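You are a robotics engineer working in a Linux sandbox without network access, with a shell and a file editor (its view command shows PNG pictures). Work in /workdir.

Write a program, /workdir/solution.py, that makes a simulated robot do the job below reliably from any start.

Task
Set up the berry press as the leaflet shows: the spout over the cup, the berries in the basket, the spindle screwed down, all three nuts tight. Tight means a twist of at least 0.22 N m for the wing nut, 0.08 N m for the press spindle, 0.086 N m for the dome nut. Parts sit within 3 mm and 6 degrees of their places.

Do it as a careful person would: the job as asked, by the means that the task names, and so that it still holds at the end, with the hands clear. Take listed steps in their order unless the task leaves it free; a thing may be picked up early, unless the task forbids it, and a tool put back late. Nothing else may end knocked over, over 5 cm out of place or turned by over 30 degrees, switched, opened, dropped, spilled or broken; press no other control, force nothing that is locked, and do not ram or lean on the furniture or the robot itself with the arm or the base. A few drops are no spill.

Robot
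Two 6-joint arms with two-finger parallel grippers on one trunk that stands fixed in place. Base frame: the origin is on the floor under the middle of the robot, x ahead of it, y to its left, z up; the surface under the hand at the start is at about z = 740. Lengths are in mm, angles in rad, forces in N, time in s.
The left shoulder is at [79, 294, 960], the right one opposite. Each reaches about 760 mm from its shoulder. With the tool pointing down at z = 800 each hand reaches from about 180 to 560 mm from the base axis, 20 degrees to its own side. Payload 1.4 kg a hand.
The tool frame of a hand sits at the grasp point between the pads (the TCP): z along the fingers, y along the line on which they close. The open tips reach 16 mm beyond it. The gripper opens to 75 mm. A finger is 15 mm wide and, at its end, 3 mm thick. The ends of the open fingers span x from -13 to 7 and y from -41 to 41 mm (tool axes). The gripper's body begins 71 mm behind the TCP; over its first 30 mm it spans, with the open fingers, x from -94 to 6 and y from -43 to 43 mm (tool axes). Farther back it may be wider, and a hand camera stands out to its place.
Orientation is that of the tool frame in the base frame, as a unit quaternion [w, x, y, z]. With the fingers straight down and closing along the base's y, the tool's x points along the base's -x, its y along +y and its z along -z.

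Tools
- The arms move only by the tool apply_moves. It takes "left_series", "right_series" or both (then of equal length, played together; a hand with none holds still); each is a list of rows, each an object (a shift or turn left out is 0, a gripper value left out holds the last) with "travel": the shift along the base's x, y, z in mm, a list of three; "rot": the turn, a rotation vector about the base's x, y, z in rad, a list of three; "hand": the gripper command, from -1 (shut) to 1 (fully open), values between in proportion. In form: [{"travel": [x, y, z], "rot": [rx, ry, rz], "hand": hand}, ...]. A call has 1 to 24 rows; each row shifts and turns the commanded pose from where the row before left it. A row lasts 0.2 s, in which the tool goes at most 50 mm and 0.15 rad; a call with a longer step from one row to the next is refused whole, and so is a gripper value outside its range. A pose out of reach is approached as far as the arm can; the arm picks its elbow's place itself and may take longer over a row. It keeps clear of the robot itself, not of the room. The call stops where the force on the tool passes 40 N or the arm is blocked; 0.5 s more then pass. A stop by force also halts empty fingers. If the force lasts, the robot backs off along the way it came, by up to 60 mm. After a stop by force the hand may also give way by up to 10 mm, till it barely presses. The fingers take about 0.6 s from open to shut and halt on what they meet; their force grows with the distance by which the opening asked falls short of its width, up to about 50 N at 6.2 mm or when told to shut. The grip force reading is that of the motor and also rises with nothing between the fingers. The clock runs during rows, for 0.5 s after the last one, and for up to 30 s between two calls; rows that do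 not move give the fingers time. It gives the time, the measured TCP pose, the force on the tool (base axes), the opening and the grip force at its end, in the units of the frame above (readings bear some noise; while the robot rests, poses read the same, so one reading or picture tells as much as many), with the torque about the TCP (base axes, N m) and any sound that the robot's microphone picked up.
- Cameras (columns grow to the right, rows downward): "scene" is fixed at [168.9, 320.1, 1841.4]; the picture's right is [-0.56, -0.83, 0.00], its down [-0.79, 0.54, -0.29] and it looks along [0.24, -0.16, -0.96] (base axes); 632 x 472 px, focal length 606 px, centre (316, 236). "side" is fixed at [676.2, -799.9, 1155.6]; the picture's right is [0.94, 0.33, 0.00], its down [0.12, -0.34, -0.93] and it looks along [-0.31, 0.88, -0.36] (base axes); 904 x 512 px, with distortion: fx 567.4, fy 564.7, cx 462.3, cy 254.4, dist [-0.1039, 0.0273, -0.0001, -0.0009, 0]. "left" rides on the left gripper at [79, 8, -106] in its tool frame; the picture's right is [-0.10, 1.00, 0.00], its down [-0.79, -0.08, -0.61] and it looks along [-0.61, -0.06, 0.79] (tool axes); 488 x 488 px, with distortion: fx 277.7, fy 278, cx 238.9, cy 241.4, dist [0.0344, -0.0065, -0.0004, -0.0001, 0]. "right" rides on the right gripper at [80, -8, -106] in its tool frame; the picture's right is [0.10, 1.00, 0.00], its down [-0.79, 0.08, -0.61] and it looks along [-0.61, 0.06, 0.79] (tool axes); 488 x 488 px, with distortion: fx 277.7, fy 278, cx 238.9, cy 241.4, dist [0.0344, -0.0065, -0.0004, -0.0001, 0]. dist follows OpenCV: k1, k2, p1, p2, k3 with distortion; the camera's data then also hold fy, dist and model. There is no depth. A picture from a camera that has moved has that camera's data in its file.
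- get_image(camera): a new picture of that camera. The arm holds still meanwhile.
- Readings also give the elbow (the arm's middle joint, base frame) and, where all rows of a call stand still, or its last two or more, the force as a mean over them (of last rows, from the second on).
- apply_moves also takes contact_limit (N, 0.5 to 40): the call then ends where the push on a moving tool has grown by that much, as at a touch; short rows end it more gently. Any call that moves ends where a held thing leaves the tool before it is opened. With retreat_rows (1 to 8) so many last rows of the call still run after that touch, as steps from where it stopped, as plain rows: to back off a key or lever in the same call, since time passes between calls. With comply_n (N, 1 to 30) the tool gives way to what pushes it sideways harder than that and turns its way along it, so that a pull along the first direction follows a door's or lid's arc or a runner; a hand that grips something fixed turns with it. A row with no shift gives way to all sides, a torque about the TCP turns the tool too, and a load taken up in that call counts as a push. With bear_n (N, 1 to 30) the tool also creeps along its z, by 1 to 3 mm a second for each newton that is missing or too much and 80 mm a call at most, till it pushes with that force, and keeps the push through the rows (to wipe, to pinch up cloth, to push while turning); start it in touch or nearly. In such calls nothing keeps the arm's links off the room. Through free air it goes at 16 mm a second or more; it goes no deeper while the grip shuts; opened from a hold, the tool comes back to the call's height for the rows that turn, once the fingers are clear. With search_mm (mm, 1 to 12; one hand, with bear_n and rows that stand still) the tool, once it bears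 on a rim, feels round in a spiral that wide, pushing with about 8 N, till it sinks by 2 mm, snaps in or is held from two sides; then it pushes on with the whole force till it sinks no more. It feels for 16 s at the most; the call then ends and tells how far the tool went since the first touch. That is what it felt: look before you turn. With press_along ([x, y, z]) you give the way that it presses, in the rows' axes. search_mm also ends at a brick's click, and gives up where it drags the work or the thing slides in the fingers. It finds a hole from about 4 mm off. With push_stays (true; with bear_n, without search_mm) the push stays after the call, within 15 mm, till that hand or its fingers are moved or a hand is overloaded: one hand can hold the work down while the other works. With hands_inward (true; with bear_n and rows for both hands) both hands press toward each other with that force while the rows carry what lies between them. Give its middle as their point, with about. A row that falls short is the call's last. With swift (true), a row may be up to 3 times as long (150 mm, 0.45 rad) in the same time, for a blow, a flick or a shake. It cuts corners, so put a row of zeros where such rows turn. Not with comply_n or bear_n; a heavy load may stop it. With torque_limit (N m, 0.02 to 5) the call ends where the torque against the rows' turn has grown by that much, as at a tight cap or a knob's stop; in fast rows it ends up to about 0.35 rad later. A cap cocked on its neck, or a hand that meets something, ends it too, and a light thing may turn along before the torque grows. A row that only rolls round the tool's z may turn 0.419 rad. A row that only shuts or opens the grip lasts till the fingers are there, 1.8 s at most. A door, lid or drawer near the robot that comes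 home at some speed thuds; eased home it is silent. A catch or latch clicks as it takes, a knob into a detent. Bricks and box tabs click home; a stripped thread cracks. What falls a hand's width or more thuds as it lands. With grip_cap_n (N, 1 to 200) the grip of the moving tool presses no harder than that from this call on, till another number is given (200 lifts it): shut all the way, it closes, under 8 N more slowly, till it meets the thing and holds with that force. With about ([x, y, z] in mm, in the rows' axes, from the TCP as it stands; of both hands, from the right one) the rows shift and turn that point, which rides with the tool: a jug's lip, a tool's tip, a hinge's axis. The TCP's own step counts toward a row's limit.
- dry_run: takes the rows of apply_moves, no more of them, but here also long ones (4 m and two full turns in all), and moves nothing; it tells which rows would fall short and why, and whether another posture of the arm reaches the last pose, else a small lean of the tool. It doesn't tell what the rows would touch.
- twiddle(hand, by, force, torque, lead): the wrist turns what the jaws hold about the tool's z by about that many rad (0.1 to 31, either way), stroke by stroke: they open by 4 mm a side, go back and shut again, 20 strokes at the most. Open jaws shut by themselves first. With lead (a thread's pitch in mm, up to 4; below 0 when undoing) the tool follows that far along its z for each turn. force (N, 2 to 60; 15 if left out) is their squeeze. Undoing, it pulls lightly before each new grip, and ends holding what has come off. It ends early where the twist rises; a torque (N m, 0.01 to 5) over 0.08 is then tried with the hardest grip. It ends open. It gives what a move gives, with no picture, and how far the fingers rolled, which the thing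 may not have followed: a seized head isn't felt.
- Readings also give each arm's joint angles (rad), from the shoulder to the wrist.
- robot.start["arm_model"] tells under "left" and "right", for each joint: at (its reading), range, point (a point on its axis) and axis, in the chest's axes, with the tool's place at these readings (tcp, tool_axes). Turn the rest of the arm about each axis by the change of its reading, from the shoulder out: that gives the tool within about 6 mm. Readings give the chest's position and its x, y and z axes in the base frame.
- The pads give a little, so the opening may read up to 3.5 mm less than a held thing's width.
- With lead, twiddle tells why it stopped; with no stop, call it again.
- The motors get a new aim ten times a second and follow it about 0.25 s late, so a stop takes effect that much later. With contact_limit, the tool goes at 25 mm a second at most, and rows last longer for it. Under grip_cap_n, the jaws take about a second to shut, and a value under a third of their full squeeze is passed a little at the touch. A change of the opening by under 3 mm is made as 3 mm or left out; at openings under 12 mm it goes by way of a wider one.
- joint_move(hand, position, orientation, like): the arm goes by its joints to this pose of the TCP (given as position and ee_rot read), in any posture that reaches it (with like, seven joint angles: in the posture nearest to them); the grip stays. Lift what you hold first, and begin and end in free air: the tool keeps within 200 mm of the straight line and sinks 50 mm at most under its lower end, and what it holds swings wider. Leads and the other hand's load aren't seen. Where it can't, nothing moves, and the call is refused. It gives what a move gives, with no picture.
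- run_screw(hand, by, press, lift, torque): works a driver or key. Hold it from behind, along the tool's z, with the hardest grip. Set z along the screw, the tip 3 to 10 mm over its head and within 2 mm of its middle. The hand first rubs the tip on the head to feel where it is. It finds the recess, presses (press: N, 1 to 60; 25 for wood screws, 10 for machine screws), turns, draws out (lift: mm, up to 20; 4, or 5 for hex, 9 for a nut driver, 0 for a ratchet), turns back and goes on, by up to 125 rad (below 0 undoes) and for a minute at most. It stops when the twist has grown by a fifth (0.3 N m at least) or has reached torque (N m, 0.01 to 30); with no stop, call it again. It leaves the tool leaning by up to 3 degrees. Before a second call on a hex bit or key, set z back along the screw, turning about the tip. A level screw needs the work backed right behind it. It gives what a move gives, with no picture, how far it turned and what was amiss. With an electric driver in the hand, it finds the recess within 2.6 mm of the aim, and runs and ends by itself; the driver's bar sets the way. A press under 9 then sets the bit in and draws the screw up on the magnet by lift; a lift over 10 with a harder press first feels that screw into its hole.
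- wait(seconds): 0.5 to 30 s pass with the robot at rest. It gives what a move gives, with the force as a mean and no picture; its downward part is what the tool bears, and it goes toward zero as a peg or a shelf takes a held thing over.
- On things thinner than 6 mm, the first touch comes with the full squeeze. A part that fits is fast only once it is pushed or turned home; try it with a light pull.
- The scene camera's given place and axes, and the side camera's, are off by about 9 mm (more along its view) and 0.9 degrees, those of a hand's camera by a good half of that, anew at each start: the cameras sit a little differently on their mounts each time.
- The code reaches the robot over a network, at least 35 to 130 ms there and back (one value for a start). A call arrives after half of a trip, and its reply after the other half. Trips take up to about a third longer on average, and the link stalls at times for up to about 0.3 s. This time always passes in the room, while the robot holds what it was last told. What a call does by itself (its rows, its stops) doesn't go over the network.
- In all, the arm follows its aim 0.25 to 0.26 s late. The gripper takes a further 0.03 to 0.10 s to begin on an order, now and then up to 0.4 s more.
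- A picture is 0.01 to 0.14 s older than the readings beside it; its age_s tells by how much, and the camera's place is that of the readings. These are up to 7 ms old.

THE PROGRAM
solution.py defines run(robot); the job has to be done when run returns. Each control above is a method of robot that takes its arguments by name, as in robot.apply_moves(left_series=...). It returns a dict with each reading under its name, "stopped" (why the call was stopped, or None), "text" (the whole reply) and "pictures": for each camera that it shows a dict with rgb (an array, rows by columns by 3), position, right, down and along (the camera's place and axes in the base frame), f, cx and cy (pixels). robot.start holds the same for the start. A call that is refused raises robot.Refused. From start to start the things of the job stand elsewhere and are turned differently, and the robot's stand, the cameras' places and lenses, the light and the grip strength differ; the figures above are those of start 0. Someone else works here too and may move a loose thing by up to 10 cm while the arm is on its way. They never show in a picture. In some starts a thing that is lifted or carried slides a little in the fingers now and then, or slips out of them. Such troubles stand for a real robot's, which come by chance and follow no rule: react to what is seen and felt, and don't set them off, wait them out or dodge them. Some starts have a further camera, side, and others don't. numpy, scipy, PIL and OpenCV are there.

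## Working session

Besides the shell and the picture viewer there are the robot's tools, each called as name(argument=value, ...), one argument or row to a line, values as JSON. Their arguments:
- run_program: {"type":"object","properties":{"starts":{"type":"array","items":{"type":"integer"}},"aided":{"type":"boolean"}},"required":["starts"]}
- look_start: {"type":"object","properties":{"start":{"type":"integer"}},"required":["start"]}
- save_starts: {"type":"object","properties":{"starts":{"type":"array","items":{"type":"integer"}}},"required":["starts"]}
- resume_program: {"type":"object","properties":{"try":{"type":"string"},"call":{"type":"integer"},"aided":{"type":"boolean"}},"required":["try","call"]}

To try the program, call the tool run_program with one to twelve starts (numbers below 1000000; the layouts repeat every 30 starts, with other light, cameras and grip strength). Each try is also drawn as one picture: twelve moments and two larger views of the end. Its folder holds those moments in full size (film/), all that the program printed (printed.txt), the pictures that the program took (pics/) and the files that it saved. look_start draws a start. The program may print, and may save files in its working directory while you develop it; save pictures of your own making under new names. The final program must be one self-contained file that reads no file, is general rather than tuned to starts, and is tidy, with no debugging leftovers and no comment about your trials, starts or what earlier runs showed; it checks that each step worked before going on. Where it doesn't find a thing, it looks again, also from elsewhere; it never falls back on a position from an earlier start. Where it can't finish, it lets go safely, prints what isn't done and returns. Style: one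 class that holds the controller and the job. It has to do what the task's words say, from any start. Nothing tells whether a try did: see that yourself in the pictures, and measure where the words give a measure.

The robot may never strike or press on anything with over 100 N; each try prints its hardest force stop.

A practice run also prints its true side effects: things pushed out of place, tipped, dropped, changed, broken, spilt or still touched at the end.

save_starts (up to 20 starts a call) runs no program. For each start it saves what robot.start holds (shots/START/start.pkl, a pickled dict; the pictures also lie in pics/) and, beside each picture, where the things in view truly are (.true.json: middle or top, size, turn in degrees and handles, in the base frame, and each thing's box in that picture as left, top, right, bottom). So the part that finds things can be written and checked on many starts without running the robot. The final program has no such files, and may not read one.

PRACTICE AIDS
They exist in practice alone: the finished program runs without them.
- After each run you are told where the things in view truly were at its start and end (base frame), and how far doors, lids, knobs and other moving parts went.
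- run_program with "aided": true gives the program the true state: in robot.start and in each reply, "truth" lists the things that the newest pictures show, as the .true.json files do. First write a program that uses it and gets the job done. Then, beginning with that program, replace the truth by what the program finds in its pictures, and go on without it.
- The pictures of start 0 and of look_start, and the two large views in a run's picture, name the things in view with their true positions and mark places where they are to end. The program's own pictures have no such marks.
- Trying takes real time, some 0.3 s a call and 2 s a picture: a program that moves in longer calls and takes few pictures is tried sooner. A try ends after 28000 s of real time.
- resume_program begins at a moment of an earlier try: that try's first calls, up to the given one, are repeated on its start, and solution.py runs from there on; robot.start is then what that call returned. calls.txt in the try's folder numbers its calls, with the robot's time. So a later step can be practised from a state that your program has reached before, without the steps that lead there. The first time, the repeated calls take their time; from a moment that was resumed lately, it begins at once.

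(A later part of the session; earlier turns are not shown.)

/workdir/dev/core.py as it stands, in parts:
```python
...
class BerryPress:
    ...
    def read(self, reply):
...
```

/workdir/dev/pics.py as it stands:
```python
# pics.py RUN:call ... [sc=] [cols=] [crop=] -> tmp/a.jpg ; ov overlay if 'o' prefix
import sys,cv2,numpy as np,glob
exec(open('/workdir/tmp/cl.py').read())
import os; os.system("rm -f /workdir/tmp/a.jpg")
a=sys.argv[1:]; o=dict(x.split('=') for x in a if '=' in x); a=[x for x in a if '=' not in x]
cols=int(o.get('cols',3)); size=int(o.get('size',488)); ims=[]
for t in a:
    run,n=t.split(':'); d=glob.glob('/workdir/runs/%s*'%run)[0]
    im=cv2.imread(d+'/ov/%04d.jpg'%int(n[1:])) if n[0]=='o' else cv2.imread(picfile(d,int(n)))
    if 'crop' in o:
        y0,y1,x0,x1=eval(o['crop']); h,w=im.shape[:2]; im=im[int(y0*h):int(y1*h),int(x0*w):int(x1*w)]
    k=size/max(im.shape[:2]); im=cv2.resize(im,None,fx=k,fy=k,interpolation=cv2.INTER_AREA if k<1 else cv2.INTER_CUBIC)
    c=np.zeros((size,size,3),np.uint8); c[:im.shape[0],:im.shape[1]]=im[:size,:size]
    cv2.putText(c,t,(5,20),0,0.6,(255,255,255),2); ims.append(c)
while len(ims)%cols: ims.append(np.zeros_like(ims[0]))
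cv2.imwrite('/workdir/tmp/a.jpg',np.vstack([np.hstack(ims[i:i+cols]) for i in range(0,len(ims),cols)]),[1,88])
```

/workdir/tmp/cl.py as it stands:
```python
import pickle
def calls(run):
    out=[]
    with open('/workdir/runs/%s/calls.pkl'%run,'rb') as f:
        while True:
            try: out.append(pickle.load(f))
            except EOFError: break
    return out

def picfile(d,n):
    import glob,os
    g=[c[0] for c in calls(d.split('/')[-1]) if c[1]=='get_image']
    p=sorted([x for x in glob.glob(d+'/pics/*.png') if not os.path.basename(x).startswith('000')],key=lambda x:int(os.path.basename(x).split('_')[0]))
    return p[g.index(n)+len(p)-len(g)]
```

```bash
cd /workdir && cat src/p6_plan.py
```

```text
    # ------------------------------------------------------------ keeping clear

    def clearance(self, balls, but=(), extra=()):
        """How far each ball (x, y, z, r) is from the table, the things on it and the walls that may border it."""
        points, radii = balls[:, :3], balls[:, 3]
        beyond = np.abs(points) - STAND
        stand = norm(np.maximum(beyond, 0), axis=1) + np.minimum(beyond.max(1), 0)
        x, y, z = apply(inv(self.table), points).T
        gaps = np.minimum(np.min([z, stand, TABLE_HALF[0] - x, TABLE_HALF[1] - y, TABLE_HALF[1] + 110 + y], 0) - radii, 60)
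        for part, T in [(part, self.pose_of(part)) for part in self.standing(but)] + list(extra):
            near = norm(points - T[:3, 3], axis=1) - radii < part.size + 40
            if near.any():
                local = apply(inv(T), points[near])
                distances = np.min([solid.distance(local) for solid in part.solids], 0) - 10 * (part.kind == "leaflet")
                gaps[near] = np.minimum(gaps[near], distances - radii[near])
        return gaps

    def room(self, arm, path, gap, but=(), load=True):
        """For each reading of a path, how far the arm, its hand and its load are from anything."""
        hand = hand_balls(gap)
        if arm.load and load:
            cloud = apply(arm.load_pose, arm.load.cloud)
            hand = np.vstack([hand, np.column_stack([cloud, np.ones(len(cloud))])])
        balls = []
        for q in path:
            T, links = arm.chain(q + arm.error(q))
            balls.append(np.vstack([moved_balls(T, hand), links]))
        return self.clearance(np.vstack(balls), but).reshape(len(path), -1).min(1)

    @staticmethod
    def raised(arm, T, z):
        """Readings with the tool at height z above T, leant out or drawn back as far as it takes."""
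        T = shifted(T, (z - T[2, 3]) * UP)
        outward, aside, _ = rot_z(arm.bearing(T[:3, 3])).T
        choices = sorted(((lean, back) for lean in range(0, 50, 3) for back in range(0, 200, 15)),
                         key=lambda c: 3 * c[0] + c[1])
        poses = np.array([shifted(turned(T, T[:3, 3], -aside * lean * DEG), -back * outward) for lean, back in choices])
        slack = arm.slack(poses)
        return arm.solve(poses[np.argmax(np.minimum(slack, 0.15))])

    @staticmethod
    def room_wanted(room, way):
        """The room that a path should have after this much way from an end at which it has this room."""
        return np.minimum(18, min(room, 0.7 * room) - 1 + 0.2 * way)

    def way_up(self, arm, T, gap):
        """The drift to the side, for each mm of height, with which the hand best gets clear of the pose T."""
        heights, options = np.arange(0, 141, 10), []
        for drift in [0, *(0.45 * rot_z(k * PI / 4)[:, 0] for k in range(8))]:
            path = [arm.solve(T), *(self.raised(arm, shifted(T, h * drift), T[2, 3] + h) for h in heights[1:])]
            room = self.room(arm, path, gap)
            options.append(((room - self.room_wanted(room[0], heights))[1:].min(), drift))
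            if options[0][0] > 0:
                break
        return max(options, key=lambda option: option[0])[1]

    def route(self, arm, goal, gap):
        """Corner readings of a way to the pose goal (up, across and down again), and whether it is a narrow one."""
        start = arm.tool()
        hang = 16 if arm.load is None else max(16, *(start[2, 3] - apply(start @ arm.load_pose, arm.load.cloud)[:, 2]))
        low, top = TABLE + 85 + hang, max(start[2, 3], goal[2, 3])
        near = norm(offset(goal, start)[:3]) < 70
        heights = [*np.arange(max(low, top), max(top + 90, TABLE + 250 + hang), 20), *np.arange(low - 15, top, -15)]
        ends, best = [(T, self.way_up(arm, T, gap)) for T in (start, goal)], (-15, None)
        for z in [0] * bool(near) + heights:
            up, down = ([self.raised(arm, shifted(T, min(h - T[2, 3], 140) * drift), h) for h in np.arange(z, T[2, 3] + 8, -30)]
                        for T, drift in ends)
            corners = np.array([arm.q, *up[::-1], *down, arm.solve(goal)])
            path, way = self.resample(arm, corners, 10, 0.1)
            room = self.room(arm, path, gap)
            spare = (room - np.minimum(self.room_wanted(room[0], way), self.room_wanted(room[-1], way[-1] - way))).min()
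            if spare >= 0:
                return corners, False
            best = max(best, (spare, corners), key=lambda item: item[0])
        if best[1] is None:
            raise Trouble("no clear way for the %s arm" % arm.name)
        return best[1], True

    @staticmethod
    def resample(arm, corners, mm, rad, ease=False):
        """Readings along the corners, at most so far apart, and the way in mm to each."""
        points = np.array([arm.forward(q)[:3, 3] for q in corners])
        turns = np.abs(np.diff(corners, axis=0)) * (2.2, 2.2, 2, 1.3, 1.3, 1)
        marks = np.append(0, np.cumsum(np.maximum(norm(np.diff(points, axis=0), axis=1) / mm, turns.max(1) / rad) + 1e-6))
        n = int(marks[-1]) + 1
        ticks = np.arange(n + 1.0)
        if ease:
            ticks = np.unique(np.clip([0.35, *np.arange(1, n - 0.9), n - 0.9, n - 0.4, n - 0.12, n], 0.35, n))
        ticks *= marks[-1] / n
        return np.stack([np.interp(ticks, marks, joint) for joint in corners.T], 1), ticks * mm

    def travel(self, arm, goal, gap=None):
        """Takes the tool to the pose goal on a clear way, and sets the opening once it is under way."""
        for _ in range(3):
            corners, narrow = self.route(arm, goal, max(gap or 0, arm.gap))
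            slowly = narrow or corners[:, 2].min() < 0.62
            path = list(self.resample(arm, corners, *((18, 0.15) if slowly else (42, 0.3)), ease=True)[0])
            gaps = [None if i < min(2, len(path) - 1) else gap for i in range(len(path))]
            stopped = self.send(arm, self.commands(arm, path), gaps, swift=True)
            if stopped and stopped != SHORT:
                reached = norm(np.array(path) - arm.q, axis=1).argmin()
                self.resync(arm)
                self.send(arm, self.commands(arm, path[max(reached - 2, 0):reached][::-1]))
                raise Trouble("the %s arm was stopped: %s" % (arm.name, stopped))
            there = norm(offset(arm.tool(), goal) * (1, 1, 1, 200, 200, 200)) < 22
            if not there:
                dbg("   fell short", show(offset(arm.tool(), goal)), arm.q)
                arm.command = arm.forward(arm.q)
            if arm.calls > 5 or not there:
                self.resync(arm)
            if there:
                return
        raise Trouble("the %s arm fell short" % arm.name)

    def home(self, arm):
        """Where a hand waits: high, drawn in, and as far to its side as the walls allow."""
        for heading in np.arange(50, 0, -12) * DEG * arm.side:
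            T = pose(aim(heading, 5 * DEG), arm.base + rot_z(heading) @ (215, 0, 35))
            if self.room(arm, [arm.solve(T)], 75).min() > 35:
                break
        return T

    def park(self, arm):
        if norm(offset(arm.tool(), self.home(arm))[:3]) > 30:
            self.travel(arm, self.home(arm))

    def make_way(self, arm):
        """Parks the other arm."""
        self.park(self.right if arm is self.left else self.left)

    # ------------------------------------------------------------ choosing holds

    @staticmethod
    def hold_costs(arm, grip, poses, rise):
        """The cost of each hold (grasp, turn) on a part at these poses; infinite where it is out of reach."""
        tools = np.asarray(poses)[..., None, None, :, :] @ grip.grasps
        slack = np.minimum(arm.slack(tools), arm.slack(shifted(tools, rise * UP)))
        lowest = (tools[..., 2, :3] @ BODY[:, :3].T + tools[..., 2, 3:] - BODY[:, 3]).min(-1)
        lean = np.arctan2(-tools[..., 2, 0], -tools[..., 2, 2])
        able = (slack > 0.03) & (np.abs(tools[..., 2, 1]) < 0.15) & (lowest > TABLE + 1.5) & (np.abs(lean) < 72 * DEG)
        cost = ((lean / DEG - 8) / 30) ** 2 + (np.maximum(lean / DEG - 59, 0) / 2.5) ** 2
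        cost += 0.15 / np.maximum(slack, 0.03) + 0.1 * arm.solve(tools)[..., 5] ** 2
        return np.where(able, cost + grip.strains[:, None] + arm.wariness(tools), np.inf)

    def clear_hold(self, arm, part, T, grasps, costs, rise, gap):
        """The cheapest of the grasps that touches nothing else, as (cost, tool pose), or None."""
        best = None
        for turn in np.argsort(costs):
            if not np.isfinite(costs[turn]) or best and costs[turn] > best[0]:
                break
            tool = T @ grasps[turn]
            balls = np.vstack([moved_balls(tool, hand_balls(gap)), arm.chain(arm.inverse(tool))[1]])
            balls = np.vstack([balls + (0, 0, z, 0) for z in np.linspace(0, rise, int(rise / 25) + 2)])
            high = balls[:, 2] - balls[:, 3] > tool[2, 3] - 4
            gaps = self.clearance(balls, [part])
            if gaps.min() > -1.5 and gaps[high].min() > 3:
                option = costs[turn] + 12 / min(gaps[high].min(), 24), tool
                best = option if best is None or option[0] < best[0] else best
        return best

    def clear_holds(self, arm, part, grip, poses, rise, gap, turn=0):
        """For each grasp its least cost at any of the poses, and the (part's pose, tool's pose) of that.

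        The arm has to be able to give the part this turn, too.
        """
        costs = self.hold_costs(arm, grip, poses, rise)
        if turn:
            costs = np.maximum(costs, self.hold_costs(arm, grip, poses @ pose(rot_z(turn)), rise))
        least, holds = np.full(len(grip.grasps), np.inf), {}
        for k, grasps in enumerate(grip.grasps):
            for i in np.argsort(costs[:, k].min(1)):
                if costs[i, k].min() < least[k]:
                    option = self.clear_hold(arm, part, poses[i], grasps, costs[i, k], rise, gap)
                    if option and option[0] < least[k]:
                        least[k], holds[k] = option[0], (poses[i], option[1])
        return least, holds

    def can_take(self, part):
        """Whether any hand can get at a part as it lies."""
        return any(self.clear_holds(arm, part, grip, [self.pose_of(part)], part.lift(grip), grip.open)[1]
                   for grip in part.grips for arm in self.arms)

    def free_spots(self, part, keep_out=()):
        """Poses at which a part may be put down on the table, and a cost for each."""
        grid = np.array([(x, y) for x in range(200, 640, 30) for y in range(-480, 481, 30)], float)
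        taken = [other.footprint(self.pose_of(other)) for other in self.standing([part])] + list(keep_out)
        here, poses, costs = self.pose_of(part)[:2, 3], [], []
        for yaw in np.arange(0, 2 * PI / part.yaws - 1e-6, 30 * DEG):
            rim = part.footprint(pose(rot_z(yaw)) @ part.rest)
            points = grid[:, None] + np.vstack([rim, rim.mean(0)])
            free = np.min([outside(outline, points).min(1) for outline in taken], 0)
            for i in np.flatnonzero((free > 18) & (outside(self.area, points).max(1) < -5)):
                poses.append(flat(*grid[i], yaw) @ part.rest)
                costs.append(60 / min(free[i], 70) + norm(grid[i] - here) / 400)
        some = np.argsort(costs)[::len(costs) * part.grip.grasps[..., 0, 0].size // 150000 + 1]
        return np.array(poses)[some], np.array(costs)[some]

    def plan_carry(self, part, ends, keep_out=()):
        """The first leg of the cheapest way to an end, by way of the table where need be.

        ends gives for each arm the cost and the hold of each grasp at the end of the way.
        """
        here = self.pose_of(part)

        def takes_with(grip):
            return {arm: self.clear_holds(arm, part, grip, [here], part.lift(grip), grip.open) for arm in self.arms}

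        def spot_costs_with(grip):
            return np.array([self.hold_costs(arm, grip, spots, part.lift(grip)) for arm in self.arms])

        takes = takes_with(part.grip)
        legs = [Leg(takes[arm][0][k] + ends[arm][0][k], arm, part.grip, inv(here) @ takes[arm][1][k][1], *ends[arm][1][k], True)
                for arm in self.arms for k in takes[arm][1] if k in ends[arm][1]]
        if min([leg.cost for leg in legs], default=np.inf) > RELAY_COST:
            spots, spot_costs = self.free_spots(part, keep_out)
            costs = spot_costs_with(part.grip)
            onward = np.array([ends[arm][0] for arm in self.arms])[:, None]
            for _ in range(3):
                rest = (costs.min(3) + onward).min((0, 2)) + spot_costs + RELAY_COST
                onward = np.minimum(onward, (costs.min(3) + rest[:, None]).min(1, keepdims=True))
            for grip in part.grips:
                if grip is not part.grip:
                    if any(leg.grip is part.grip for leg in legs):
                        break
                    takes, costs = takes_with(grip), spot_costs_with(grip)
                totals = np.array([takes[arm][0] for arm in self.arms])[:, None] + costs.min(3) + rest[:, None]
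                for i, spot, k in zip(*np.unravel_index(np.argsort(totals, None)[:150], totals.shape)):
                    arm = self.arms[i]
                    option = np.isfinite(totals[i, spot, k]) and self.clear_hold(
                        arm, part, spots[spot], grip.grasps[k], costs[i, spot, k], part.lift(grip), grip.open)
                    if option:
                        legs.append(Leg(totals[i, spot, k], arm, grip, inv(here) @ takes[arm][1][k][1], spots[spot], option[1], False))
                        break
        if not legs:
            raise Trouble("no hand can carry the " + part.name)
        return min(legs, key=lambda leg: leg.cost)
```

```bash
cd /workdir && sed -n 368,380p runs/048_start89/out.txt | cut -c1-200; cat > tmp/t63.py <<'EOF'
exec(open('/workdir/tmp/cl.py').read())
import numpy as np
np.set_printoptions(precision=2,suppress=True,linewidth=200)
for run,n in (('048_start89',305),('049_start108',165),('049_start110',223)):
    C={c[0]:c for c in calls(run)}
    print('==',run)
    for i in range(n-3,n+1):
        _,k,kw,r=C[i]; s=[x for x in kw if x.endswith('_series')]
        side=s[0][:-7] if s else kw.get('hand') or kw.get('camera')
        print(i,k,{a:b for a,b in kw.items() if a not in s and a not in('position','orientation','like')},'t',r.get('time_s'),r.get(side+'_position'),r.get(side+'_ee_rot'),'gap',r.get(side+'_finger_gap'),'F',r.get(side+'_grasp_force'),r.get(side+'_contact_force'),r.get(side+'_moment'))
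        if s and i==n:
            for row in kw[s[0]][:10]: print('     ',np.array(row['travel']),np.array(row['rot']),row.get('hand'))
            print(r['text'][:600])
    y=[t for t in (C[n-4][3].get('truth') or []) if 'yoke' in t['name']]
    for i in range(n,0,-1):
        y=[t for t in (C[i][3].get('truth') or []) if 'yoke' in t['name']]
        if y and C[i][1]=='get_image': print(i,y[0]['centre'],y[0]['yaw']); break
EOF
python3 tmp/t63.py
```

```text
   gap 23.5 [ 1.77  0.4   1.19  0.15 -0.64 -0.05] [ 2.1 -0.6 -0.3]
   see 0291 yoke share 0.78 chi 0.0 [ 0.48  1.02 -0.16  0.39 -0.33 -0.07] ERR [ 4.52  1.49 -1.27] tilt 2
   see 0291 yoke share 0.78 chi 0.0 [-0.1   0.   -0.17  0.41 -0.35 -0.07] ERR [ 4.54  1.52 -1.29] tilt 2
   put [-1.47  0.14 -0.68  0.27  0.46  0.09] [-3.  -1.8 -2.6]
PLAN yoke left last lean 25 25 [ 0.21  0.52  1.44  1.17  1.13 -1.57] 547.2
   pinpoint [(7.5, array([-4.01, -2.4 , -0.01])), (5.5, array([-3.92, -2.46, -0.01])), (-9.7, array([-4.28, -2.35, -0.94]))]
   see 0301 yoke share 0.81 chi 0.9 [ 0.28 -0.21  1.19 -0.05 -0.09  0.03] 
   touch [ 0.1  -0.08 -0.15]
   at grasp [ 0.17  0.88  0.    0.3   0.1  -0.05]
   gap 23.9 [0.17 0.67 1.37 0.03 0.05 0.02] [-1.8  1.1  0.3]
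   !! call 305 apply_moves stopped: stopped in row 3 (left hand): the held thing left the tool; the commanded pose is now the measured one
Trouble: the left arm was stopped: stopped in row 3 (left hand): the held thing left the tool; the commanded pose is now the measured one
LOST yoke [507.89 -41.4  797.27]
== 048_start89
302 apply_moves {} t 565.8 [490.0, -45.8, 760.8] [0.219, 0.263, 0.937, -0.069] gap 45.8 F 0.1 [-2.4, 2.5, 5.2] [-0.03, 0.14, 0.0]
303 apply_moves {'grip_cap_n': 200} t 566.9 [490.0, -46.0, 762.2] [0.22, 0.262, 0.937, -0.071] gap 23.9 F 52.7 [-1.8, 1.1, 0.3] [-0.11, 0.02, -0.05]
304 apply_moves {} t 568.5 [488.5, -44.6, 780.8] [0.216, 0.263, 0.938, -0.069] gap 23.9 F 52.7 [0.0, 0.9, -5.9] [-0.04, -0.04, 0.01]
305 apply_moves {'swift': True} t 570.3 [501.1, -52.0, 867.7] [0.249, 0.261, 0.929, -0.083] gap 0.0 F 39.2 [-0.4, -0.6, -0.7] [0.0, 0.02, 0.02]
      [-1.16  3.07  9.74] [ 0.01  0.01 -0.01] None
      [-1.44  1.16 27.31] [-0. -0. -0.] None
      [-2.03  1.63 41.9 ] [-0. -0. -0.] None
      [-2.11  1.7  36.41] [ 0.  0. -0.] None
      [-1.51  1.2  39.11] [-0.03 -0.04  0.  ] None
      [-2.05 11.74 29.04] [-0.01 -0.04 -0.04] None
      [ 0.03 26.49 -3.28] [ 0.06  0.01 -0.11] None
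      [ 0.03 26.49 -3.28] [ 0.06  0.01 -0.11] None
      [-3.93 48.35 -4.37] [ 0.09  0.02 -0.22] None
      [-7.66 42.53 -3.04] [ 0.04  0.02 -0.22] None
time_s: 570.3
left_position: [501.1, -52.0, 867.7]
left_ee_rot: [0.249, 0.261, 0.929, -0.083]
left_contact_force: [-0.4, -0.6, -0.7]
left_moment: [0.0, 0.02, 0.02]
left_finger_gap: 0.0
left_grasp_force: 39.2
left_joint angles: [0.677, 0.916, 0.0, 0.988, 0.709, 1.611, 0.119]
left_elbow: [239.0, 156.0, 1121.1]
right_position: [189.1, -459.9, 995.0]
right_ee_rot: [0.023, 0.45, 0.893, -0.002]
right_contact_force: [0.3, -0.3, -0.4]
right_moment: [0.03, -0.02, 0.0]
right_finger_gap: 37.4
right_grasp_force: 0.1
right_joint angles: [-0.909, -0.124, 0.0, 1.876, 1.347, 1.555, 0.024]
right_elbow: [52.0, 
301 [495.0, -42.0, 750.0] 148.0
== 049_start108
162 apply_moves {} t 352.5 [623.3, -232.7, 753.6] [0.283, 0.188, 0.939, -0.047] gap 46.1 F 0.4 [-3.1, 0.0, 3.9] [-0.08, 0.1, -0.06]
163 apply_moves {'grip_cap_n': 200} t 354.2 [623.4, -231.9, 754.5] [0.284, 0.187, 0.939, -0.048] gap 24.0 F 53.5 [0.3, 1.1, 0.6] [-0.03, 0.24, -0.04]
164 apply_moves {} t 355.8 [620.2, -232.3, 773.0] [0.278, 0.187, 0.941, -0.05] gap 24.0 F 52.9 [-1.7, -0.4, -6.6] [-0.02, -0.05, -0.01]
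165 apply_moves {'swift': True} t 358.4 [632.6, -222.3, 994.5] [0.368, 0.194, 0.909, -0.021] gap 0.0 F 36.3 [0.4, -0.5, -0.9] [-0.01, 0.03, -0.05]
      [-4.2   0.98  9.71] [-0.    0.01 -0.01] None
      [-1.55 -0.27 27.36] [ 0. -0.  0.] None
      [-2.39 -0.41 41.99] [ 0. -0.  0.] None
      [-2.49 -0.43 39.26] [ 0. -0.  0.] None
      [-1.79 -0.26 41.52] [ 0.01 -0.06 -0.  ] None
      [-3.06 11.92 31.71] [ 0.01 -0.06  0.01] None
      [ -9.22  43.9  -16.85] [-0.    0.04  0.05] None
      [-13.66  42.53  -0.66] [0.   0.01 0.05] None
      [-16.85  41.13  -0.59] [0.   0.01 0.05] None
      [-19.9   39.49  -0.52] [0.   0.01 0.05] None
time_s: 358.4
left_position: [200.9, 466.1, 994.0]
left_ee_rot: [0.034, -0.417, 0.908, 0.028]
left_contact_force: [0.7, 0.2, 0.4]
left_moment: [-0.01, 0.01, -0.02]
left_finger_gap: 43.8
left_grasp_force: 0.1
left_joint angles: [-0.85, -0.115, 0.0, 1.868, 1.306, 1.595, 0.01]
left_elbow: [52.9, 292.0, 1222.1]
right_position: [632.6, -222.3, 994.5]
right_ee_rot: [0.368, 0.194, 0.909, -0.021]
right_contact_force: [0.4, -0.5, -0.9]
right_moment: [-0.01, 0.03, -0.05]
right_finger_gap: 0.0
right_grasp_force: 36.3
right_joint angles: [0.187, 0.784, 0.0, 0.806, 0.848, 1.876, 0.494]
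right_elbow: [262.9,
161 [628.0, -234.0, 750.0] 159.0
== 049_start110
220 apply_moves {} t 441.8 [434.4, -24.9, 758.9] [0.114, 0.338, 0.932, -0.058] gap 46.8 F 0.1 [0.6, -0.2, 4.3] [0.02, 0.11, 0.0]
221 apply_moves {'grip_cap_n': 200} t 443.5 [434.9, -25.2, 759.6] [0.114, 0.338, 0.932, -0.058] gap 23.8 F 53.9 [1.0, -0.7, 0.3] [0.09, 0.11, 0.0]
222 apply_moves {} t 444.9 [433.6, -23.4, 778.8] [0.11, 0.337, 0.933, -0.057] gap 23.8 F 53.9 [0.6, 0.0, -5.7] [-0.02, -0.03, 0.01]
223 apply_moves {'swift': True} t 447.8 [450.5, 56.0, 970.9] [0.146, 0.367, 0.916, -0.067] gap 0.0 F 38.7 [-0.2, -0.1, 0.0] [0.0, -0.02, 0.02]
      [-1.    3.18 10.34] [ 0.    0.01 -0.  ] None
      [-1.1   0.93 26.82] [-0. -0.  0.] None
      [-2.15  1.8  41.17] [-0. -0. -0.] None
      [-2.53  2.12 22.77] [ 0.02  0.02 -0.  ] None
      [-0.53  0.44 43.91] [-0.03 -0.03  0.  ] None
      [ 4.84 18.26 20.86] [-0.02 -0.03 -0.02] None
      [ 5.87 41.09  2.6 ] [ 0.02  0.   -0.03] None
      [ 0.5  40.85  0.73] [ 0.01  0.   -0.03] None
      [-4.72 39.81 -1.25] [ 0.01  0.   -0.03] None
      [-9.68 38.01 -3.31] [ 0.01  0.   -0.03] None
time_s: 447.8
left_position: [450.5, 56.0, 970.9]
left_ee_rot: [0.146, 0.367, 0.916, -0.067]
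left_contact_force: [-0.2, -0.1, 0.0]
left_moment: [0.0, -0.02, 0.02]
left_finger_gap: 0.0
left_grasp_force: 38.7
left_joint angles: [0.548, 0.644, 0.0, 0.998, 1.185, 1.491, -0.199]
left_elbow: [212.0, 206.9, 1171.0]
right_position: [200.2, -456.5, 993.3]
right_ee_rot: [0.046, 0.44, 0.897, 0.008]
right_contact_force: [0.0, 1.2, 0.1]
right_moment: [-0.03, 0.01, -0.01]
right_finger_gap: 37.8
right_grasp_force: 0.0
right_joint angles: [-0.887, -0.138, 0.0, 1.892, 1.311, 1.52, 0.028]
right_elbow: [50.0, -2
219 [438.0, -28.0, 750.0] -41.0
```

```bash
cd /workdir && sed -n 296,398p runs/049_start108/out.txt | cut -c1-190
```

```text
   RECAL [-7.69  6.95  6.55 -0.63 -2.51  0.08]
   see 0186 frame share 0.66 chi 3.0 [-8.74  0.43  4.37 -1.07 -2.24  0.1 ] 
   hunt 0.52 0.68
   RECAL [-3.39 -0.56  2.12  0.29 -0.63  0.87]
   see 0187 frame share 0.68 chi 0.4 [-3.32  2.85  5.25  0.67 -0.6   0.84] 
   see 0187 yoke share 0.77 chi 0.0 [-0.65 -0.62 -1.67 -0.87 -0.26 -0.41] ERR [22.17 -4.79 -2.94] tilt 1
   see 0187 yoke share 0.77 chi 0.0 [-0.58 -0.6   0.65 -0.96 -0.24 -0.39] ERR [22.24 -4.76 -3.03] tilt 1
   line up [-20.32   4.41   8.39  -0.04  -2.92   1.04]
   hunt 0.47 0.58
   RECAL [ 7.51  7.29 -3.09  0.42 -0.86  0.71]
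   see 0189 frame share 0.58 chi 0.1 [-2.94 -1.46  0.49  0.18  0.11  0.55] 
   see 0189 yoke share 0.74 chi 0.0 [-0.57 -0.66 -1.68 -0.78 -0.26 -0.45] ERR [24.67 -2.41 -3.52] tilt 2
   see 0189 yoke share 0.74 chi 0.0 [-0.52 -0.65  0.63 -0.9  -0.24 -0.44] ERR [24.72 -2.38 -3.61] tilt 2
   line up [-0.36 -2.49  2.18  0.29 -0.42  0.27]
   work in 0 0 [-0.69 -0.15 27.35] [-4.53  0.04 25.27 -0.44  0.98  0.68] entry 27.900000000000006 [ 2.8  4.7 -0.1]
   hunt 0.54 0.39
   see 0192 frame share 0.54 chi 8.8 [-1.64 -6.79 -3.27 -0.53  0.51  0.07] 
   see 0192 yoke share 0.48 chi 0.0 [-0.73 -0.53 -0.74 -0.9   0.08 -0.33] ERR [24.43  2.76  0.09] tilt 1
   see 0192 yoke share 0.74 chi 0.0 [-3.03 -1.18  0.62 -0.93  0.68 -0.49] ERR [24.59  2.57 -0.96] tilt 1
   SLID [-0.67 -0.71 -1.78 -0.93  0.68 -0.49]
   seen [-4.43  5.1  28.48 -0.05  1.43  0.57]
   work in 0 0 [ 0.84  1.45 28.92] [-3.3   2.38 27.41 -0.05  1.27  0.94] entry 27.900000000000006 [ 1.6  1.9 -1.1]
   hunt 0.38 0.40
   see 0197 frame share 0.38 chi 5.4 [-1.1  -5.4  -2.95 -0.57  0.33 -0.12] 
   see 0197 yoke share 0.73 chi 0.0 [-0.29 -0.16  0.03 -0.21  0.67 -0.06] ERR [23.39  0.22 -1.96] tilt 1
   see 0197 yoke share 0.73 chi 0.0 [-1.44 -0.38  0.03 -0.2   0.67 -0.05] ERR [23.42  0.24 -1.97] tilt 1
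   seen [-3.54 -0.26 26.44 -0.53  2.16  0.97]
   work in 2.5 0 [ 2.42  1.68 29.71] [-0.7   0.81 28.06  0.32  1.13  0.9 ] entry 27.900000000000006 [2.7 4.1 1. ]
   hunt 0.44 0.54
   RECAL [-13.04 -19.05 -16.59  -3.42   1.55  -0.67]
   see 0202 frame share 0.54 chi 2.8 [-13.87 -23.38 -18.78  -3.77   1.82  -0.53] 
   see 0202 yoke share 0.75 chi 0.0 [-0.43 -0.12 -0.02 -0.32  1.46  0.06] ERR [31.25  9.53 17.5 ] tilt 1
   see 0202 yoke share 0.52 chi 0.0 [ 0.03  0.18 -0.46  0.22 -0.03 -0.02] ERR [31.01  9.68 15.56] tilt 1
   seen [ 7.03 10.   46.66  3.94 -0.02  1.51]
   work in -2.5 0 [ 3.6   5.28 37.87] [ 2.34  5.22 37.88  2.04 -0.83 -0.02] entry 27.900000000000006 [1.8 6.  0.4]
   hunt 0.21 0.55
   RECAL [-7.53 -9.08 -8.86  1.48  1.78 -2.14]
   see 0205 frame share 0.55 chi 2.4 [-10.61  -3.24  -7.7    1.9    2.01  -2.22] 
   see 0205 yoke share 0.43 chi 0.0 [1.12 0.54 0.23 0.08 0.82 0.78] ERR [35.71 21.41 23.24] tilt 3
   see 0205 yoke share 0.68 chi 0.0 [-3.32 -0.35 -0.02  0.2   0.95  0.11] ERR [35.57 21.33 22.69] tilt 3
   SLID [ 0.45  0.37 -0.34 -0.37  3.89  0.12]
   seen [ 4.27 16.36 50.82  0.07 -0.31  2.41]
   work in 0 2 [ 5.36  9.19 42.37] [ 2.56  9.17 42.32  2.04 -1.59 -0.1 ] entry 27.900000000000006 [ 1.3  4.6 -0.6]
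   hunt 0.26 0.42
   see 0208 frame share 0.26 chi 3.4 [ 0.79 -4.13 -3.62 -0.47 -0.17  0.08] 
   see 0208 yoke share 0.37 chi 0.0 [ 0.06 -0.04 -0.41 -0.19  1.13  0.94] ERR [36.8  19.96 21.96] tilt 3
   see 0208 yoke share 0.75 chi 0.0 [-2.28 -0.11  0.26  0.45  0.24  0.08] ERR [37.43 20.25 22.24] tilt 3
   SLID [ 0.33  0.28 -0.12  0.01  3.21  0.19]
   seen [ 2.38  7.32 49.62  2.04  1.56 -0.18]
   work in 0 -2 [ 5.58  5.47 40.15] [ 4.63  7.08 40.35  1.65 -1.66  0.34] entry 27.900000000000006 [2.6 5.3 1. ]
   hunt 0.15 0.36
   see 0211 frame share 0.15 chi 3.1 [-3.9   3.19  4.36  0.23  0.53 -0.03] 
   see 0211 yoke share 0.13 chi 0.0 [ 0.45 -0.01  0.07 -0.07  0.28  0.31] ERR [39.1  21.46 23.5 ] tilt 7
   see 0211 yoke share 0.82 chi 0.0 [-0.87 -0.24  0.05 -0.31 -0.02  0.32] ERR [34.49 20.79 25.01] tilt 7
   SLID [-5.15 -0.89  1.6  -1.25  5.9   0.4 ]
   seen [-1.31  6.02 49.56  0.42  4.25  0.68]
   work in 0 0 [ 5.23  9.32 40.02] [ 4.65 10.17 39.3   1.82 -2.03 -0.12] entry 27.900000000000006 [ 1.5  3.6 -1. ]
   hunt 0.22 0.36
   see 0214 frame share 0.22 chi 12.2 [-7.24 10.4   7.15  1.02  0.91  0.49] 
   see 0214 yoke share 0.61 chi 0.0 [ 1.    0.24 -0.06 -0.01 -0.32 -0.45] ERR [35.55 20.69 24.23] tilt 9
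   see 0214 yoke share 0.34 chi 0.0 [-0.56 -0.71  0.2  -0.2  -0.35  1.8 ] ERR [37.26 20.25 35.03] tilt 9
   seen [ 3.03  9.9  46.15  1.81 -2.36 -0.56]
   work in 5 0 [ 9.67  8.51 37.04] [ 9.15 10.28 35.72  2.18 -1.06  0.3 ] entry 27.900000000000006 [ 1.3  4.  -0.1]
   hunt 0.43 0.41
   see 0217 frame share 0.43 chi 25.8 [-16.26  15.77   5.77   1.97   2.12   1.74] 
   see 0217 yoke share 0.33 chi 0.0 [ 0.61  0.19 -0.   -0.11 -0.07 -0.2 ] ERR [42.47 16.65 20.2 ] tilt 13
   see 0217 yoke share 0.79 chi 0.0 [-0.18 -0.07 -0.72  1.09  0.99 -0.43] ERR [41.78 16.13 18.47] tilt 13
   SLID [-2.31 -0.64 -1.63 -1.9  12.61 -0.41]
   seen [15.03  2.22 37.39 -1.44  9.76 -1.35]
   work in -5 0 [-1.39  2.54 41.53] [-3.06  1.2  41.59  1.35 -1.23 -0.21] entry 27.900000000000006 [ 1.6  1.8 -0.4]
   hunt 0.27 0.36
   see 0222 frame share 0.27 chi 10.9 [-2.21  7.18  0.64  0.29  0.06  0.38] 
   see 0222 yoke share 0.77 chi 0.0 [-0.15 -0.04 -0.05  0.04  0.33 -0.01] ERR [39.05 13.55 22.4 ] tilt 2
   see 0222 yoke share 0.78 chi 0.0 [ 0.94  0.28 -0.1   0.23  0.4  -0.  ] ERR [38.99 13.51 22.34] tilt 2
   seen [-5.05  0.08 50.4   1.26 -1.55 -0.32]
   work in 2.5 2.2 [ 4.35  3.64 42.99] [ 2.26  2.49 43.09  1.75 -1.19 -0.27] entry 27.900000000000006 [ 0.   1.9 -0.9]
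   hunt 0.31 0.44
   see 0225 frame share 0.31 chi 4.8 [-2.28  5.11 -0.57  0.7   0.44  0.9 ] 
   see 0225 yoke share 0.78 chi 0.0 [-0.36 -0.09 -0.05 -0.14  1.16  0.02] ERR [39.04 12.81 23.06] tilt 3
   see 0225 yoke share 0.77 chi 0.0 [ 0.77  0.23 -1.27 -0.02  1.18  0.01] ERR [39.01 12.78 23.05] tilt 3
   seen [-0.23  1.92 50.19  1.58 -0.36 -0.25]
   work in 2.5 -2.2 [ 5.98  2.71 43.42] [ 4.    1.23 42.41  1.44 -0.94 -0.48] entry 27.900000000000006 [ 0.3  1.6 -0.4]
   hunt 0.27 0.55
   RECAL [-7.8  -8.72 -7.54 -1.84  0.38  0.9 ]
   see 0228 frame share 0.55 chi 0.5 [-9.19 -5.16 -7.69 -1.35  0.74  1.65] 
   see 0228 yoke share 0.46 chi 0.0 [-2.1  -0.7  -0.05 -0.53  1.3   0.72] ERR [44.36 12.02 31.17] tilt 4
   see 0228 yoke share 0.75 chi 0.0 [ 0.42  0.05  0.36 -1.45 -0.47  0.07] ERR [46.24 12.86 31.22] tilt 4
   SLID [-0.41 -0.16 -0.01 -2.2   2.44  0.07]
   seen [ 8.21  0.98 57.42  0.69 -0.43 -2.08]
   work in -2.5 2.2 [ 3.53  3.19 52.07] [ 1.81  1.82 52.12  1.8  -2.47 -1.48] entry 27.900000000000006 [-0.6  2.2 -0.8]
   hunt 0.45 0.28
   see 0231 frame share 0.45 chi 1.4 [ 0.2   1.25  0.64  0.09 -0.11 -0.29] 
   see 0231 yoke share 0.76 chi 0.0 [-0.32 -0.19  0.16 -0.29  0.32 -0.1 ] ERR [45.5  11.4  31.32] tilt 3
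   see 0231 yoke share 0.77 chi 0.0 [ 0.59  0.01 -0.09 -0.09  0.58 -0.13] ERR [45.3  11.26 31.07] tilt 3
   seen [-0.97  0.47 58.24  1.42 -1.95 -1.32]
   work in -2.5 -2.2 [ 4.5   1.11 51.2 ] [ 2.66  0.43 51.32  3.27 -2.14 -1.72] entry 27.900000000000006 [ 0.4  2.  -3.4]
   hunt 0.25 0.32
   see 0234 frame share 0.25 chi 11.4 [ 1.83 -5.66 -0.74 -0.21 -0.   -0.24] 
   see 0234 yoke share 0.80 chi 0.0 [-0.94 -0.31 -0.1  -0.13  1.62  0.  ] ERR [44.06 11.22 31.38] tilt 4
   see 0234 yoke share 0.80 chi 0.0 [ 0.28  0.03  1.53  0.43 -0.93 -0.05] ERR [44.53 11.4  31.43] tilt 4
   seen [-0.3   0.33 58.39  3.49 -0.84 -1.79]
Trouble: the yoke does not go in
Trouble: there is no place to put the yoke down
```

```bash
cd /workdir && python3 dev/pics.py 049_start108:o186 049_start108:o187 049_start108:o190 049_start108:o197 size=700 cols=2; ls runs/049_start108/ov | tail -30 | tr '\n' ' '
```

```text
0109.jpg 0112.jpg 0115.jpg 0118.jpg 0123.jpg 0124.jpg 0129.jpg 0132.jpg 0135.jpg 0136.jpg 0155.jpg 0161.jpg 0178.jpg 0181.jpg 0186.jpg 0187.jpg 0189.jpg 0192.jpg 0197.jpg 0202.jpg 0205.jpg 0208.jpg 0211.jpg 0214.jpg 0217.jpg 0222.jpg 0225.jpg 0228.jpg 0231.jpg 0234.jpg [ WARN:0@0.035] global loadsave.cpp:275 findDecoder imread_('/workdir/runs/049_start108/ov/0190.jpg'): can't open/read file: check file path/integrity
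Traceback (most recent call last):
  File "/workdir/dev/pics.py", line 12, in <module>
    k=size/max(im.shape[:2]); im=cv2.resize(im,None,fx=k,fy=k,interpolation=cv2.INTER_AREA if k<1 else cv2.INTER_CUBIC)
               ^^^^^^^^
AttributeError: 'NoneType' object has no attribute 'shape'
```

```bash
cd /workdir && python3 dev/pics.py 049_start108:o155 049_start108:o186 049_start108:o187 049_start108:o189 size=700 cols=2
```

```text
(no output)
```

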